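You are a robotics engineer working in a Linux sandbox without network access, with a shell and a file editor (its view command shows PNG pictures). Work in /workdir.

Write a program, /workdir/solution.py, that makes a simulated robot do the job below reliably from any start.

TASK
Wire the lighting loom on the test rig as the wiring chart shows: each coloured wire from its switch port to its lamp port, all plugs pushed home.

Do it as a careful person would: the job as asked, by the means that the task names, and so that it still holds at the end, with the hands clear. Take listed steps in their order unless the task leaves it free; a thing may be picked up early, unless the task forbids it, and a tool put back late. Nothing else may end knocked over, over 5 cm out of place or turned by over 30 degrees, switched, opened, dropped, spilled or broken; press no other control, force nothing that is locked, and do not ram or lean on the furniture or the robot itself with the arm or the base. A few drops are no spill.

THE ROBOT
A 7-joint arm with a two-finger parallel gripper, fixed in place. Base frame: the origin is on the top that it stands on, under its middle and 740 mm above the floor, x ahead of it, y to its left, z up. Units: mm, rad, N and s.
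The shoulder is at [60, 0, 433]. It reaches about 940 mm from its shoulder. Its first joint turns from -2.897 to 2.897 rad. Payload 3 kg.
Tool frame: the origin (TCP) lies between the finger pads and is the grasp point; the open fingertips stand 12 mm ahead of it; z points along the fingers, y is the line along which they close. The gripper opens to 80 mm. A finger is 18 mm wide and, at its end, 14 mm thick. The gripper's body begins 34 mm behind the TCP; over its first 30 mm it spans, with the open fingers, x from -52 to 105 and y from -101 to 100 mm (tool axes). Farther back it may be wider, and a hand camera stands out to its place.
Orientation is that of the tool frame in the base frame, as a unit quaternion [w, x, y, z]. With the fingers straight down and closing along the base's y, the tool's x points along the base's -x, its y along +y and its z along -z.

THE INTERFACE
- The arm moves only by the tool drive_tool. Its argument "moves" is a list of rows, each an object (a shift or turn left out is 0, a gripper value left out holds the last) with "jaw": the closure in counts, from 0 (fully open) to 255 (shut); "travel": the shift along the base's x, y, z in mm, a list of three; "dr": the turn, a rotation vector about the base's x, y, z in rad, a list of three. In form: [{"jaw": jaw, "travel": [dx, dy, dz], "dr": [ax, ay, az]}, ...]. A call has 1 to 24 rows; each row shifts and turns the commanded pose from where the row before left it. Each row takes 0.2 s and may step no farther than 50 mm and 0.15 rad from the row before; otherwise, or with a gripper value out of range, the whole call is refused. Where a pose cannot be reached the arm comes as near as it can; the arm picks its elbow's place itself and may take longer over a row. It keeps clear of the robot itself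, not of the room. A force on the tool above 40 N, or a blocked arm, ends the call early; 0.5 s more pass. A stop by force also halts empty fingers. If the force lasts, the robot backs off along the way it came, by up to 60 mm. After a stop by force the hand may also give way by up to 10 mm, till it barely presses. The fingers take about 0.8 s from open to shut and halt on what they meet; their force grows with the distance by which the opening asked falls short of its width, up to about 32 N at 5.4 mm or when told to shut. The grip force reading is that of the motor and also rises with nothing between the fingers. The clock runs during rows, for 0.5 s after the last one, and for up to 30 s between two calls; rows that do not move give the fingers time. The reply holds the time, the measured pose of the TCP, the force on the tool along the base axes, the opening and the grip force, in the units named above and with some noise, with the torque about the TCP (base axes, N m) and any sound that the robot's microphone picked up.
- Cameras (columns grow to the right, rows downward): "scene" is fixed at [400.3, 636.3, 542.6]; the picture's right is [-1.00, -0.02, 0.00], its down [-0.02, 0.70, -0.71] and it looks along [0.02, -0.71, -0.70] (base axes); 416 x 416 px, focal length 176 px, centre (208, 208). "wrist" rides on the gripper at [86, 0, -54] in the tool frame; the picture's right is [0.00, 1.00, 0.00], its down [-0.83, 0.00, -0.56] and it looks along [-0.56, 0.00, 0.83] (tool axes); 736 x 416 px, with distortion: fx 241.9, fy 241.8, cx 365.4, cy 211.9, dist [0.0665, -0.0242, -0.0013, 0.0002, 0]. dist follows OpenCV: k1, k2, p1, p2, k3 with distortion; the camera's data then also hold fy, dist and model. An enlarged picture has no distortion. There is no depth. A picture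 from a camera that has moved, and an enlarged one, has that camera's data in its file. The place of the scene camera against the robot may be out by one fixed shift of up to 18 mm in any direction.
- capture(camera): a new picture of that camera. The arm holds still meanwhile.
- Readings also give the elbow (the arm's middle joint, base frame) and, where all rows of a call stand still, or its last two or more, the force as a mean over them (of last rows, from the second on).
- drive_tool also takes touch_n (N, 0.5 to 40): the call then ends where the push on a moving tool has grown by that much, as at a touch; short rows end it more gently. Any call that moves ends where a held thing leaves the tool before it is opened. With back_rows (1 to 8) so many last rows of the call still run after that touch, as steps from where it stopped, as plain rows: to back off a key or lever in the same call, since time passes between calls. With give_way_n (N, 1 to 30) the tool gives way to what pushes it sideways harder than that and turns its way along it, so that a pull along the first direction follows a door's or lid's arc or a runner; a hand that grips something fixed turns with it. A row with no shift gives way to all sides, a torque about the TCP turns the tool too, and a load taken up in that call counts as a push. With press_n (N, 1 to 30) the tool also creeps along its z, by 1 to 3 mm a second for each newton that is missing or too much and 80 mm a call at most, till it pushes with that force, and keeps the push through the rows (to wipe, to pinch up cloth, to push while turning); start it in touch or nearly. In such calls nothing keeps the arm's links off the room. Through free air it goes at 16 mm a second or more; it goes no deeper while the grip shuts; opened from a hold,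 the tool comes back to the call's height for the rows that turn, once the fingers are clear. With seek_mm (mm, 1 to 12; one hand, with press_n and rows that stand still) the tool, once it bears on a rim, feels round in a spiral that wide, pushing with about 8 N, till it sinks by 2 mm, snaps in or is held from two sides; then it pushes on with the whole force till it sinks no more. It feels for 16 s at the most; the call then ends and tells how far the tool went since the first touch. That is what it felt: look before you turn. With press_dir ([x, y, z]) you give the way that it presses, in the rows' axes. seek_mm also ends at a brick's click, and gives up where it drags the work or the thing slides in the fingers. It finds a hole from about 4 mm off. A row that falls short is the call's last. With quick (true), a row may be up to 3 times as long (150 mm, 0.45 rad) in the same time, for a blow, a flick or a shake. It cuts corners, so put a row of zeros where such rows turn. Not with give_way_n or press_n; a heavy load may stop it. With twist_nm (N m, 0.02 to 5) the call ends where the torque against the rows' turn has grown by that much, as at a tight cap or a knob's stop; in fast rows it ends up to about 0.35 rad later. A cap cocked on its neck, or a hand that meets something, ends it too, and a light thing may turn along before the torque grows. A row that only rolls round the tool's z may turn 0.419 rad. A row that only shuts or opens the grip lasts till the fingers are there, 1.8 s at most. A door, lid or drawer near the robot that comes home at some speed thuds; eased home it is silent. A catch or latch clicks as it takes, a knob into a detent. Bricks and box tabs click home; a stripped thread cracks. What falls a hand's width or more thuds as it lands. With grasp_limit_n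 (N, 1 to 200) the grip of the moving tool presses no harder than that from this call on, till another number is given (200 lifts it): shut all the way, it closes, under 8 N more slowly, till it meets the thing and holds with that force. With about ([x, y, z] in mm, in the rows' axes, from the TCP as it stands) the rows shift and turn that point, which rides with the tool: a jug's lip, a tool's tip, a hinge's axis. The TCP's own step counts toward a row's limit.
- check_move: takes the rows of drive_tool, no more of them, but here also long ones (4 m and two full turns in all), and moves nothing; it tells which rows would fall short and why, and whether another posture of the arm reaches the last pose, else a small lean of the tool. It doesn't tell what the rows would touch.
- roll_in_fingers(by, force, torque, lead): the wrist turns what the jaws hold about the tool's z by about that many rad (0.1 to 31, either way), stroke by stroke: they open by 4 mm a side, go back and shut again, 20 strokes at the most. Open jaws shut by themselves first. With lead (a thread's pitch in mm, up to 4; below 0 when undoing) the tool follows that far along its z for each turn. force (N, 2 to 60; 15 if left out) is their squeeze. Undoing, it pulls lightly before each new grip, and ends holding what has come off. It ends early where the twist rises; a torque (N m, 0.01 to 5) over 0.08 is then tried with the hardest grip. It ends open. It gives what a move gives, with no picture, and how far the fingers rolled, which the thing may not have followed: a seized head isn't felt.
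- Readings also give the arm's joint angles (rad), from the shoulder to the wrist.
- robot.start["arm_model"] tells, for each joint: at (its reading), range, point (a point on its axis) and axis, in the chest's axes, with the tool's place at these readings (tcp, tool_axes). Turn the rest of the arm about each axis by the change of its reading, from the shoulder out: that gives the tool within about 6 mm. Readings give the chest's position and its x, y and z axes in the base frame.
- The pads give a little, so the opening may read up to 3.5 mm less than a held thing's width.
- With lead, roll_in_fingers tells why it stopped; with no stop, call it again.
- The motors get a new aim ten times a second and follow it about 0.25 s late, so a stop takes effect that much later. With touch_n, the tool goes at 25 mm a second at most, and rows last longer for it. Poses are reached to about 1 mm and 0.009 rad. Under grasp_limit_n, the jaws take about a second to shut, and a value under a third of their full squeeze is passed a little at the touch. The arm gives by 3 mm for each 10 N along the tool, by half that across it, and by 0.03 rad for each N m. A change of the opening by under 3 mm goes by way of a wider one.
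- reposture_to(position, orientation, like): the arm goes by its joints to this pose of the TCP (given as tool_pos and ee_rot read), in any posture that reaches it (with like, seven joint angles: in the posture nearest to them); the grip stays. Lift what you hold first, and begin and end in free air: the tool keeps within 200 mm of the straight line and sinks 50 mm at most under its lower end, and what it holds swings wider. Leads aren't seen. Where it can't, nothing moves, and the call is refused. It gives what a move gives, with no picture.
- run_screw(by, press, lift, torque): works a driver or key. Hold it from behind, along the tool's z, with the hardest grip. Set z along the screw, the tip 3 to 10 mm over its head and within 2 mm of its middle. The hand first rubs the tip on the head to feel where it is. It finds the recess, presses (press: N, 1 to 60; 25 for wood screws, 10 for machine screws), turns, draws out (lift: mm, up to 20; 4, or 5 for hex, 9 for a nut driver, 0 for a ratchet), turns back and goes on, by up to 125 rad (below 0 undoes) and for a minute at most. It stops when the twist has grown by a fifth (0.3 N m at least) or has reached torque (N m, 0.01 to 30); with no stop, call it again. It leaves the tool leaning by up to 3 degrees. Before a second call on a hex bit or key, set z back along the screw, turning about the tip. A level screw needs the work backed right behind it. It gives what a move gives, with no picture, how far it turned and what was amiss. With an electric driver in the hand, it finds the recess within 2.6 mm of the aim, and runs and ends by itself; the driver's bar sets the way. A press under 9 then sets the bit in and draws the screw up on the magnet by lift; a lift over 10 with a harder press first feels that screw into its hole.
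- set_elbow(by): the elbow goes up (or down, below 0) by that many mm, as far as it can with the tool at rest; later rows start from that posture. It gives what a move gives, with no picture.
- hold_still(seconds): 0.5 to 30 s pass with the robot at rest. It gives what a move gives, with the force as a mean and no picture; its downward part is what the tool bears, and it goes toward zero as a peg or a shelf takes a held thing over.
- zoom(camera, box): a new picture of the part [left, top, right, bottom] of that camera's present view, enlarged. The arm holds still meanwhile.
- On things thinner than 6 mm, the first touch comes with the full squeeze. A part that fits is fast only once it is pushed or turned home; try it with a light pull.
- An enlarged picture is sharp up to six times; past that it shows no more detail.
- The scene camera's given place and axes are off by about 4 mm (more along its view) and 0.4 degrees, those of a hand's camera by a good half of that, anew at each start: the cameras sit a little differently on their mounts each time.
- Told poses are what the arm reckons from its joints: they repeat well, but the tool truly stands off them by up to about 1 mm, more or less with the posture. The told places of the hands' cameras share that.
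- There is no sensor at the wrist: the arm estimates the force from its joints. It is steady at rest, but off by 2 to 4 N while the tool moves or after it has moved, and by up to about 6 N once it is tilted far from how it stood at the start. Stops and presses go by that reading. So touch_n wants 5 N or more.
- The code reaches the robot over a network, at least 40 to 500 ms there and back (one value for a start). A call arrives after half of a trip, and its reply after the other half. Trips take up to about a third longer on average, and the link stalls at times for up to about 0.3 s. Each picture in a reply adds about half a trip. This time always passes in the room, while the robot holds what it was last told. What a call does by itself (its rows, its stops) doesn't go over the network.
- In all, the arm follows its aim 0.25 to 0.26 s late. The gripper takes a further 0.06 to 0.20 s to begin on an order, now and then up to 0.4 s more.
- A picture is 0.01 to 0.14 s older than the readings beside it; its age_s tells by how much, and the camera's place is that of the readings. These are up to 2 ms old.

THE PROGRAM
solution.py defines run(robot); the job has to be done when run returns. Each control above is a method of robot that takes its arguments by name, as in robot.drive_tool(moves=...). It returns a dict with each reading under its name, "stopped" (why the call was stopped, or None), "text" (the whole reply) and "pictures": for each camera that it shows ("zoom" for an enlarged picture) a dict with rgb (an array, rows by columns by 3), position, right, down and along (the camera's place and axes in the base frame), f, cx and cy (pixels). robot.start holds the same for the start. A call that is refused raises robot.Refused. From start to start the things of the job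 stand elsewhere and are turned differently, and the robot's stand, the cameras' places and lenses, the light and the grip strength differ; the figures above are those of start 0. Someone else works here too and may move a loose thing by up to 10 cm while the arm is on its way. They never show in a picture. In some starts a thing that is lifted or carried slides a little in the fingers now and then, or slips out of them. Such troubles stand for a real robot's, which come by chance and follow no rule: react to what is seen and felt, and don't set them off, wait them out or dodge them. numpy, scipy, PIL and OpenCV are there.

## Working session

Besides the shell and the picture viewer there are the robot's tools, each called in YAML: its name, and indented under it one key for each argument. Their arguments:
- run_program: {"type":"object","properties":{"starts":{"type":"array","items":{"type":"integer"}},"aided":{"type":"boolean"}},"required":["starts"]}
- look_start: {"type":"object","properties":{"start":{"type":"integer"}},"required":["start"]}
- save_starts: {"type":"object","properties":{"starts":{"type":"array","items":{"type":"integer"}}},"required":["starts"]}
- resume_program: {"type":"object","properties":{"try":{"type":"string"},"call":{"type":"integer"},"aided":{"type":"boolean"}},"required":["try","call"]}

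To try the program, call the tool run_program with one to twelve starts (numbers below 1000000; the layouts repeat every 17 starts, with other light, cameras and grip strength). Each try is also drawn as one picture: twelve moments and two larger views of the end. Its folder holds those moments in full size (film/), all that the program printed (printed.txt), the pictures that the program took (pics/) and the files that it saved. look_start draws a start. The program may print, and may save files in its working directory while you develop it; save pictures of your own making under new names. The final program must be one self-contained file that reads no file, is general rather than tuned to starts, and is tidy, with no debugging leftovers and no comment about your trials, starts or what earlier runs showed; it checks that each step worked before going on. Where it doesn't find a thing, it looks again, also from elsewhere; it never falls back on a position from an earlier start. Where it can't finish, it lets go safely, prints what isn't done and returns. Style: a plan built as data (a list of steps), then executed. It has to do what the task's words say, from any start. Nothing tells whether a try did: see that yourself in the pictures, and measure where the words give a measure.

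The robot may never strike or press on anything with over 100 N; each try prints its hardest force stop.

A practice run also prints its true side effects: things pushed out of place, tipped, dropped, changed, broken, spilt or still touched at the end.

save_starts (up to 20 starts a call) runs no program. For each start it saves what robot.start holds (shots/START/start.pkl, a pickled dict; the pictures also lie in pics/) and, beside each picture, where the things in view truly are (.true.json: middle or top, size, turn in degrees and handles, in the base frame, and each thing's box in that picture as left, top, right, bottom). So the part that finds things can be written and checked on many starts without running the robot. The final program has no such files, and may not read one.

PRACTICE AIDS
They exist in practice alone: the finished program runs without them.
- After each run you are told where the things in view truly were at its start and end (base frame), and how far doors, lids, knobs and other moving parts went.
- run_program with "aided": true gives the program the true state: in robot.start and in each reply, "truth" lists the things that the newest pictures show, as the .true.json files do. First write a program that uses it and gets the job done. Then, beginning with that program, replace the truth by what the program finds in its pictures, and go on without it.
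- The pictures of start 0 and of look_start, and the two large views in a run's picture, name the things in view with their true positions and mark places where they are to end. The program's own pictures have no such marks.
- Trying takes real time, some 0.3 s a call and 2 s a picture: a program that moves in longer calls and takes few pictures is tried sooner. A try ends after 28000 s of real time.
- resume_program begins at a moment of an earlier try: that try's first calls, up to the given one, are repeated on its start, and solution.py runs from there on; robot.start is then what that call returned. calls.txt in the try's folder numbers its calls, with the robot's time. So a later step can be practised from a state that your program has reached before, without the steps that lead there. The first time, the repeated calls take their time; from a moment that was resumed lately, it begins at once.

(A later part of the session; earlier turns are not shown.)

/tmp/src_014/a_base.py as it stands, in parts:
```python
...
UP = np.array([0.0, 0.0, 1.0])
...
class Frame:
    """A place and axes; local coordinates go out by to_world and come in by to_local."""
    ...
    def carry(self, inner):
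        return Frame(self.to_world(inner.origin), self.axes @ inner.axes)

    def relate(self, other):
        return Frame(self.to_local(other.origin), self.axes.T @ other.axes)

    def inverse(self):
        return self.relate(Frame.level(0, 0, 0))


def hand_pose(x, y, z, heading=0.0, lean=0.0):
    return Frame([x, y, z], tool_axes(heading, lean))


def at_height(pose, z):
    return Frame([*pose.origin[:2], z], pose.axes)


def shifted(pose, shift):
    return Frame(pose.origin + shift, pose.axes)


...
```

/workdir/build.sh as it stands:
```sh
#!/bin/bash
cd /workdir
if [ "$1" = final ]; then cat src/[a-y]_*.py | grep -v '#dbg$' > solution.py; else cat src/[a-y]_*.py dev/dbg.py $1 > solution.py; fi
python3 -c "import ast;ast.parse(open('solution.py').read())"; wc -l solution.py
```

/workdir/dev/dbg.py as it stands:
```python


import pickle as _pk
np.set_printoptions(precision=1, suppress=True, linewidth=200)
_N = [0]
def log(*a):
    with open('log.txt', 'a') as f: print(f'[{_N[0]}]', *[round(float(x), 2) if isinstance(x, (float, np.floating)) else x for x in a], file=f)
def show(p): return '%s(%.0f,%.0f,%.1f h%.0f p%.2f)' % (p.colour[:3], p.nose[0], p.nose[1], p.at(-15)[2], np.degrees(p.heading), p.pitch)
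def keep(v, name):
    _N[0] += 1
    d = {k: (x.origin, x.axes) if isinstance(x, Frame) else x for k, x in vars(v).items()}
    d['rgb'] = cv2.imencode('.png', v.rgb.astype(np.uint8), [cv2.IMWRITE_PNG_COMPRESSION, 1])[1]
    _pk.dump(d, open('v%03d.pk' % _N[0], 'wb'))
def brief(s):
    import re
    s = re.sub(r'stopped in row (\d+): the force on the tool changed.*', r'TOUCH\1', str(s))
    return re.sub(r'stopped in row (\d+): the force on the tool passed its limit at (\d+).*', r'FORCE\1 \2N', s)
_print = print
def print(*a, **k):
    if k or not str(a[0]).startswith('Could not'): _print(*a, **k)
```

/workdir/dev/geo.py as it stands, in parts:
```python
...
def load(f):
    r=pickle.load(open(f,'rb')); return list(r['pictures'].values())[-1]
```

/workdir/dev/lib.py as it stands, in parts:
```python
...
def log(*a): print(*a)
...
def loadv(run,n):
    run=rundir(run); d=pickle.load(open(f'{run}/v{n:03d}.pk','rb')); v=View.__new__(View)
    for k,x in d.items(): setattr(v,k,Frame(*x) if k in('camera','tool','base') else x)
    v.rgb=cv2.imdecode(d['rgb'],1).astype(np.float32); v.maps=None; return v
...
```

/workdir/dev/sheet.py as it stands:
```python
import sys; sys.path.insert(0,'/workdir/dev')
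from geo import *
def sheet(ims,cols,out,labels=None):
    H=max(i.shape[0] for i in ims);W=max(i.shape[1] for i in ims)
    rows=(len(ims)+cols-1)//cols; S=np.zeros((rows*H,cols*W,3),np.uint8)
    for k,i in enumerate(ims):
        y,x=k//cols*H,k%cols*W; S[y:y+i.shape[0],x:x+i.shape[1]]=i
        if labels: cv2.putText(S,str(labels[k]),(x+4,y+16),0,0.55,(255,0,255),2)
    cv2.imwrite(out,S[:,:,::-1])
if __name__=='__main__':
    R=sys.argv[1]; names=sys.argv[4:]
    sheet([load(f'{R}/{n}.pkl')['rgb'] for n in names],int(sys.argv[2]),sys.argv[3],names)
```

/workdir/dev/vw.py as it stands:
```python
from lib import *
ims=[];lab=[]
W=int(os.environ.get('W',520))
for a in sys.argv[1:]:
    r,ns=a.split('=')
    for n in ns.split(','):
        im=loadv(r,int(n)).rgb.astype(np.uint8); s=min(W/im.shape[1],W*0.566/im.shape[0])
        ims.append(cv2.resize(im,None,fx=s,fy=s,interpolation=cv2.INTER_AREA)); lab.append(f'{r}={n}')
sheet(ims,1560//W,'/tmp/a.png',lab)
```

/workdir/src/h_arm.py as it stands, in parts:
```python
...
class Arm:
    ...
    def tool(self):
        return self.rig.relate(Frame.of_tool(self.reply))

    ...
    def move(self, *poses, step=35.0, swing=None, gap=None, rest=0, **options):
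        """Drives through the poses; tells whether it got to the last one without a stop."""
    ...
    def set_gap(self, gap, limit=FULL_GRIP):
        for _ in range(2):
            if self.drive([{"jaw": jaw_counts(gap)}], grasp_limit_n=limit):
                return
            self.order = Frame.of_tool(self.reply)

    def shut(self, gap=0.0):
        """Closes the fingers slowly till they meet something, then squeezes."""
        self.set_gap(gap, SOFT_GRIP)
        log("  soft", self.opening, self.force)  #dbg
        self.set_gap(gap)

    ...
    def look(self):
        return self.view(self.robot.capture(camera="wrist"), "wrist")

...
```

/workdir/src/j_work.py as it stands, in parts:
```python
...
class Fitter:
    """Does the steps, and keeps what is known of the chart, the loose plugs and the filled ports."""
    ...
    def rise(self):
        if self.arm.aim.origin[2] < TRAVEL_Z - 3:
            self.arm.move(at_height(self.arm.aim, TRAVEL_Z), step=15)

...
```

View /tmp/a.png

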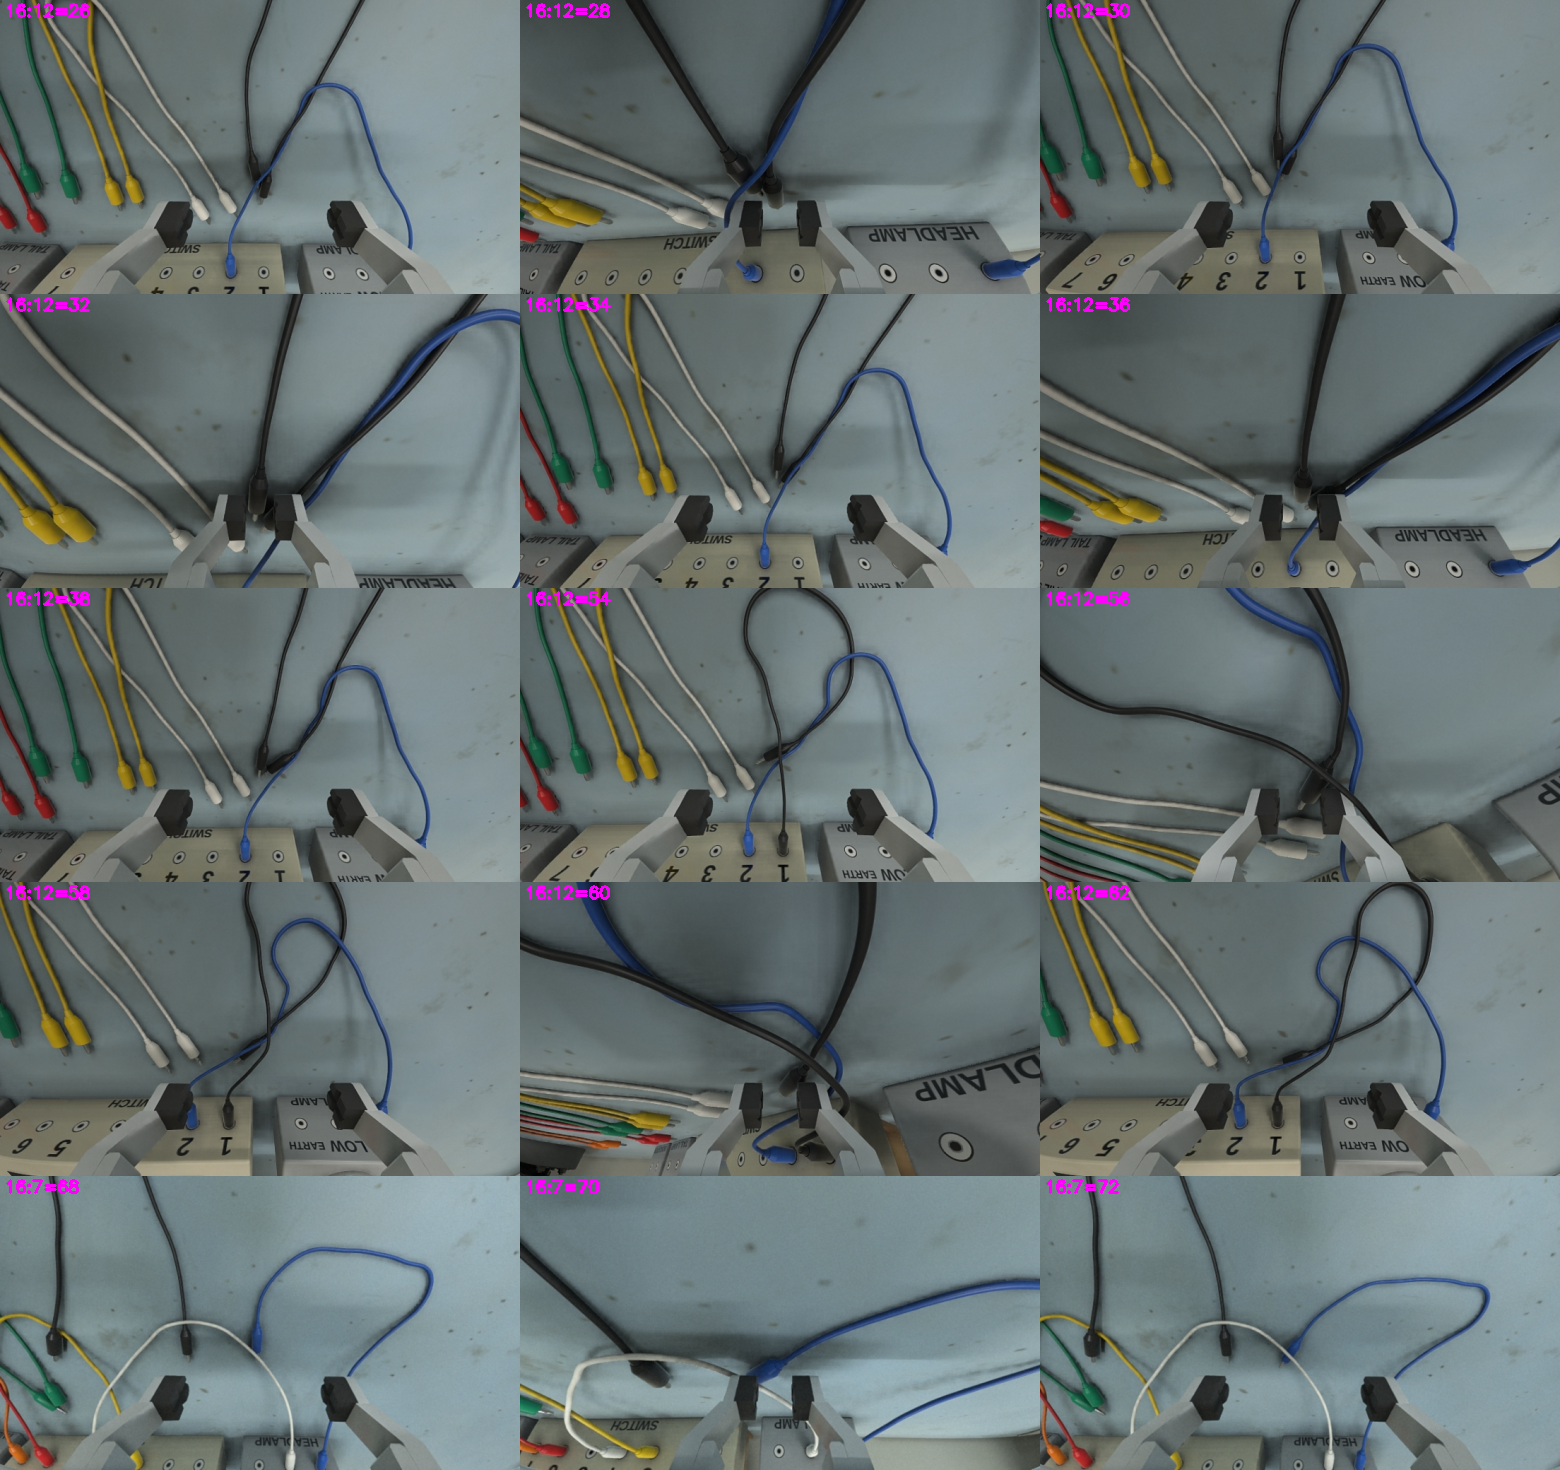

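```bash
cd /workdir/dev && python3 vw.py 16:7=107,109,111,113,115,117,129,131,135 16:4=41,43,45; sed 's/  */ /g; s/\[ /[/g' ../runs/016_start7/log.txt | grep -A22 "^\[131\] =====" | grep -v "soft\|check " | cut -c1-120
```

```text
[131] ===== green INDICATOR: LEFT 742.0 [-0. 0.5 -0. 2.6 -0.6 0. 1.1]
[134] inspect gre(-14,-97,6.4 h25 p0.07)
[134] grip wire cost 12.1 [-71.7 2.7 6.8] skew -0.40 lean 0.00 19.2 [-8. 8. 0.] refused 0
[135] ! TOUCH5 None [-79.7 -125.1 15.9] [-1.3 -3.1 2.1]
[135] down [0.3 0.1 3.6] [-1.3 -3.1 2.1]
[135] shut 0.0 [-0.2 -0. 3.9] [-0.4 -2.7 0.5]
[135] TROUBLE plug the green wire into INDICATOR: LEFT the fingers missed the green plug
[135] ===== green INDICATOR: LEFT 762.1 [-0. 0.5 0. 2.6 -0.5 0. 1.3]
[138] inspect gre(-12,-86,5.6 h30 p0.01)
[138] grip wire cost 11.9 [-105.1 7.9 6.8] skew 0.00 lean 0.00 12 [-4. 0. 0.] refused 0
[139] down [-0.2 0.4 0.3] [-0.7 -2.4 0.9]
[139] shut 3.0 [-0.2 0.4 0.3] [-0.6 -2.4 0.7]
[139] LAID gre(-83,-101,9.8 h0 p0.00)
[142] inspect gre(-59,-107,6.1 h16 p0.01)
[142] grip leaning cost 1.7 [-21. 0. 9.8] skew 0.00 lean 0.30 20.0 [-20. 12. 0.] refused 0
[143] down [0.1 -0. 0.1] [-1.7 -1.4 0.9]
[143] shut 10.1 [0.2 0. 0.2] [-1.8 -2.1 1.3]
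```

View /tmp/a.png

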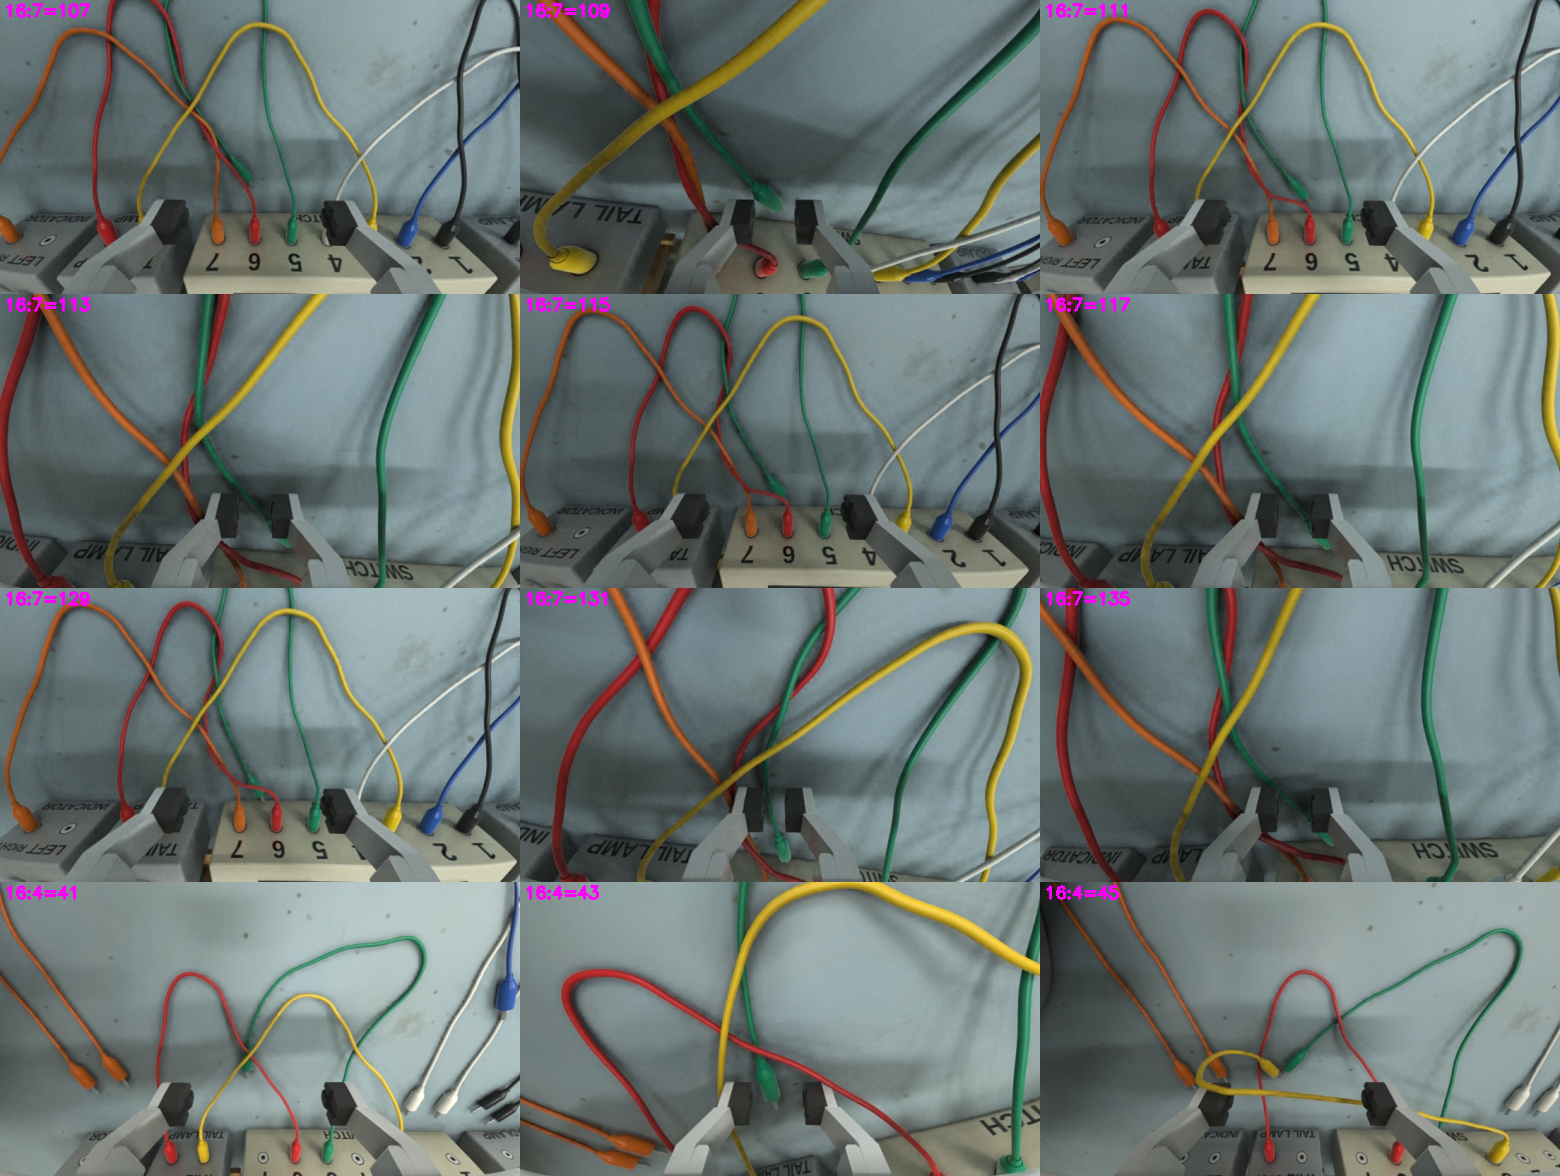

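```bash
cd /workdir && awk '$2>236 && $2<275' runs/016_start4/calls.txt | tr '\n' ';'; cd dev; cat > mkx.py <<'E'
# usage: mkx.py RUN VIEW bodyfile  -> builds an experiment with the rig's frame of that run
from lib import *
v=loadv(sys.argv[1],int(sys.argv[2])); rig=v.base.inverse()
d=pickle.load(open(f'/workdir/shots/{int(sys.argv[1].split(":")[1])%17}/start.pkl','rb'))
cam=v.tool.relate(v.camera)
open('/workdir/dev/x.py','w').write(f'''
def run(robot):
    if "pictures" not in robot.start or "wrist" not in robot.start["pictures"]: robot.start["pictures"]=robot.capture(camera="wrist")["pictures"]
    robot.start.setdefault("arm_model",{{"point":[[60,0,0]]}}); robot.start.setdefault("chest position",[0,0,433])
    f=Fitter(robot); arm=f.arm; arm.rig=Frame({rig.origin.tolist()},{rig.axes.tolist()})
    arm.mount=arm.tool_from_camera.carry(Frame({cam.origin.tolist()},{cam.axes.tolist()}))
'''+''.join('    '+l for l in open(sys.argv[3])))
os.system('/workdir/build.sh dev/x.py')
E
cat > body.txt <<'E'
def L(n): arm.look(); log(n,arm.tool.origin,arm.force,arm.opening)
g=arm.tool; L('down'); arm.shut(); L('shut')
o=at_height(g,28); arm.move(o,shifted(o,[24,2,0]),step=7); L('out')
p=hand_pose(-134,-198,17)
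arm.move(hand_pose(-115,-168,31,-.27),step=10); L('half')
arm.move(at_height(p,33),shifted(p,12*UP),step=10,rest=2); L('over')
arm.move(p,step=2,touch_n=7); L('laid'); arm.set_gap(18); L('open'); arm.move(at_height(p,50),step=15); L('50'); f.rise(); L('up')
E
python3 mkx.py 16:4 43 body.txt
```

```text
160 237.4 s drive_tool;161 239.5 s drive_tool;162 239.7 s capture;163 241.6 s drive_tool;164 241.8 s capture;165 243.8 s drive_tool;166 244.0 s capture;167 246.8 s check_move;168 249.0 s drive_tool;169 251.3 s drive_tool;170 252.9 s drive_tool;171 254.2 s drive_tool;172 254.4 s capture;173 255.6 s drive_tool;174 257.3 s drive_tool;175 259.9 s drive_tool;176 261.3 s drive_tool;177 263.5 s drive_tool;178 266.6 s drive_tool;179 268.8 s drive_tool;180 270.1 s drive_tool;181 271.9 s drive_tool;182 274.3 s drive_tool;183 274.5 s capture;1456 solution.py
```

resume_program:
  try: "016_start4"
  call: 174

```text
start 4: the program ran to its end; ended at 277 s after 19 calls; force stops 0; side effects: loom yellow wire is still touched; picture: runs/017_start4/film.png
truly, at the start (base frame, mm): blue wire middle [416.0, 486.0, 0.0]; blue bullet plug middle [541.0, 429.0, 6.0], turned -130.0 degrees; blue bullet plug middle [507.0, 396.0, 6.0], turned -110.0 degrees; black wire middle [645.0, 475.0, 2.0]; black bullet plug middle [685.0, 346.0, 6.0], turned -171.0 degrees; black bullet plug middle [644.0, 340.0, 6.0], turned -172.0 degrees; white wire middle [505.0, 384.0, 2.0]; white bullet plug middle [609.0, 297.0, 6.0], turned -141.0 degrees; white bullet plug middle [576.0, 271.0, 6.0], turned -139.0 degrees; yellow wire middle [398.0, 258.0, 2.0]; yellow bullet plug middle [523.0, 208.0, 6.0], turned -121.0 degrees; yellow bullet plug middle [502.0, 172.0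, 6.0], turned -121.0 degrees; green wire middle [314.0, 302.0, 3.0]; green bullet plug middle [411.0, 209.0, 6.0], turned -143.0 degrees; green bullet plug middle [377.0, 183.0, 6.0], turned -142.0 degrees; red wire middle [319.0, 212.0, 2.0]
truly, at the end (base frame, mm): blue wire middle [416.0, 486.0, 0.0]; black wire middle [645.0, 475.0, 2.0]; white wire middle [505.0, 384.0, 2.0]; white bullet plug middle [609.0, 297.0, 6.0], turned -141.0 degrees; white bullet plug middle [576.0, 271.0, 6.0], turned -139.0 degrees; yellow wire middle [406.0, 172.0, 52.0]; yellow bullet plug middle [588.0, 211.0, 40.0], turned -135.0 degrees; yellow bullet plug middle [421.0, 45.0, 41.0], turned -133.0 degrees; green wire middle [398.0, 250.0, 10.0]; green bullet plug middle [531.0, 155.0, 40.0], turned -135.0 degrees; green bullet plug middle [337.0, 113.0, 6.0], turned -175.0 degrees; red wire middle [349.0, 148.0, 18.0]; red bullet plug middle [503.0, 126.0, 40.0], turned -135.0 degrees; red bullet plug middle [394.0, 17.0, 40.0], turned -135.0 degrees; orange wire middle [155.0, 93.0, 2.0]; orange bullet plug middle [282.0, 47.0, 6.0], turned -119.0 degrees
```

```bash
cd /workdir/dev && cat ../runs/017_start4/log.txt; python3 vw.py 17:4=1,2,3,4,5,6,7,8,9
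```

```text
[1] down [-122.7 -140.8   13.4] [ 0.8  0.6 -1.1] 30.8
[1]   soft 10.5 [ 0.8  0.4 -1.1]
[2] shut [-122.7 -140.8   13.4] [ 1.   0.4 -1.1] 10.1
[3] out [ -99.1 -139.3   27.8] [-0.4  0.3 -1.5] 10.1
[4] half [-115.2 -168.3   31. ] [ 0.1  0.  -0.3] 10.1
[5] over [-134.  -197.9   28.9] [ 1.3  1.1 -1.4] 10.1
[6] laid [-134.2 -198.    17.7] [ 1.8  1.  -1. ] 10.1
[7] open [-134.  -197.9   16.9] [ 1.6  1.1 -0.9] 18.3
[8] 50 [-134.4 -198.8   49.6] [-0.7  0.4 -0.8] 18.3
[9] up [-133.3 -198.3   79.6] [ 2.2  0.8 -1.9] 18.3
```

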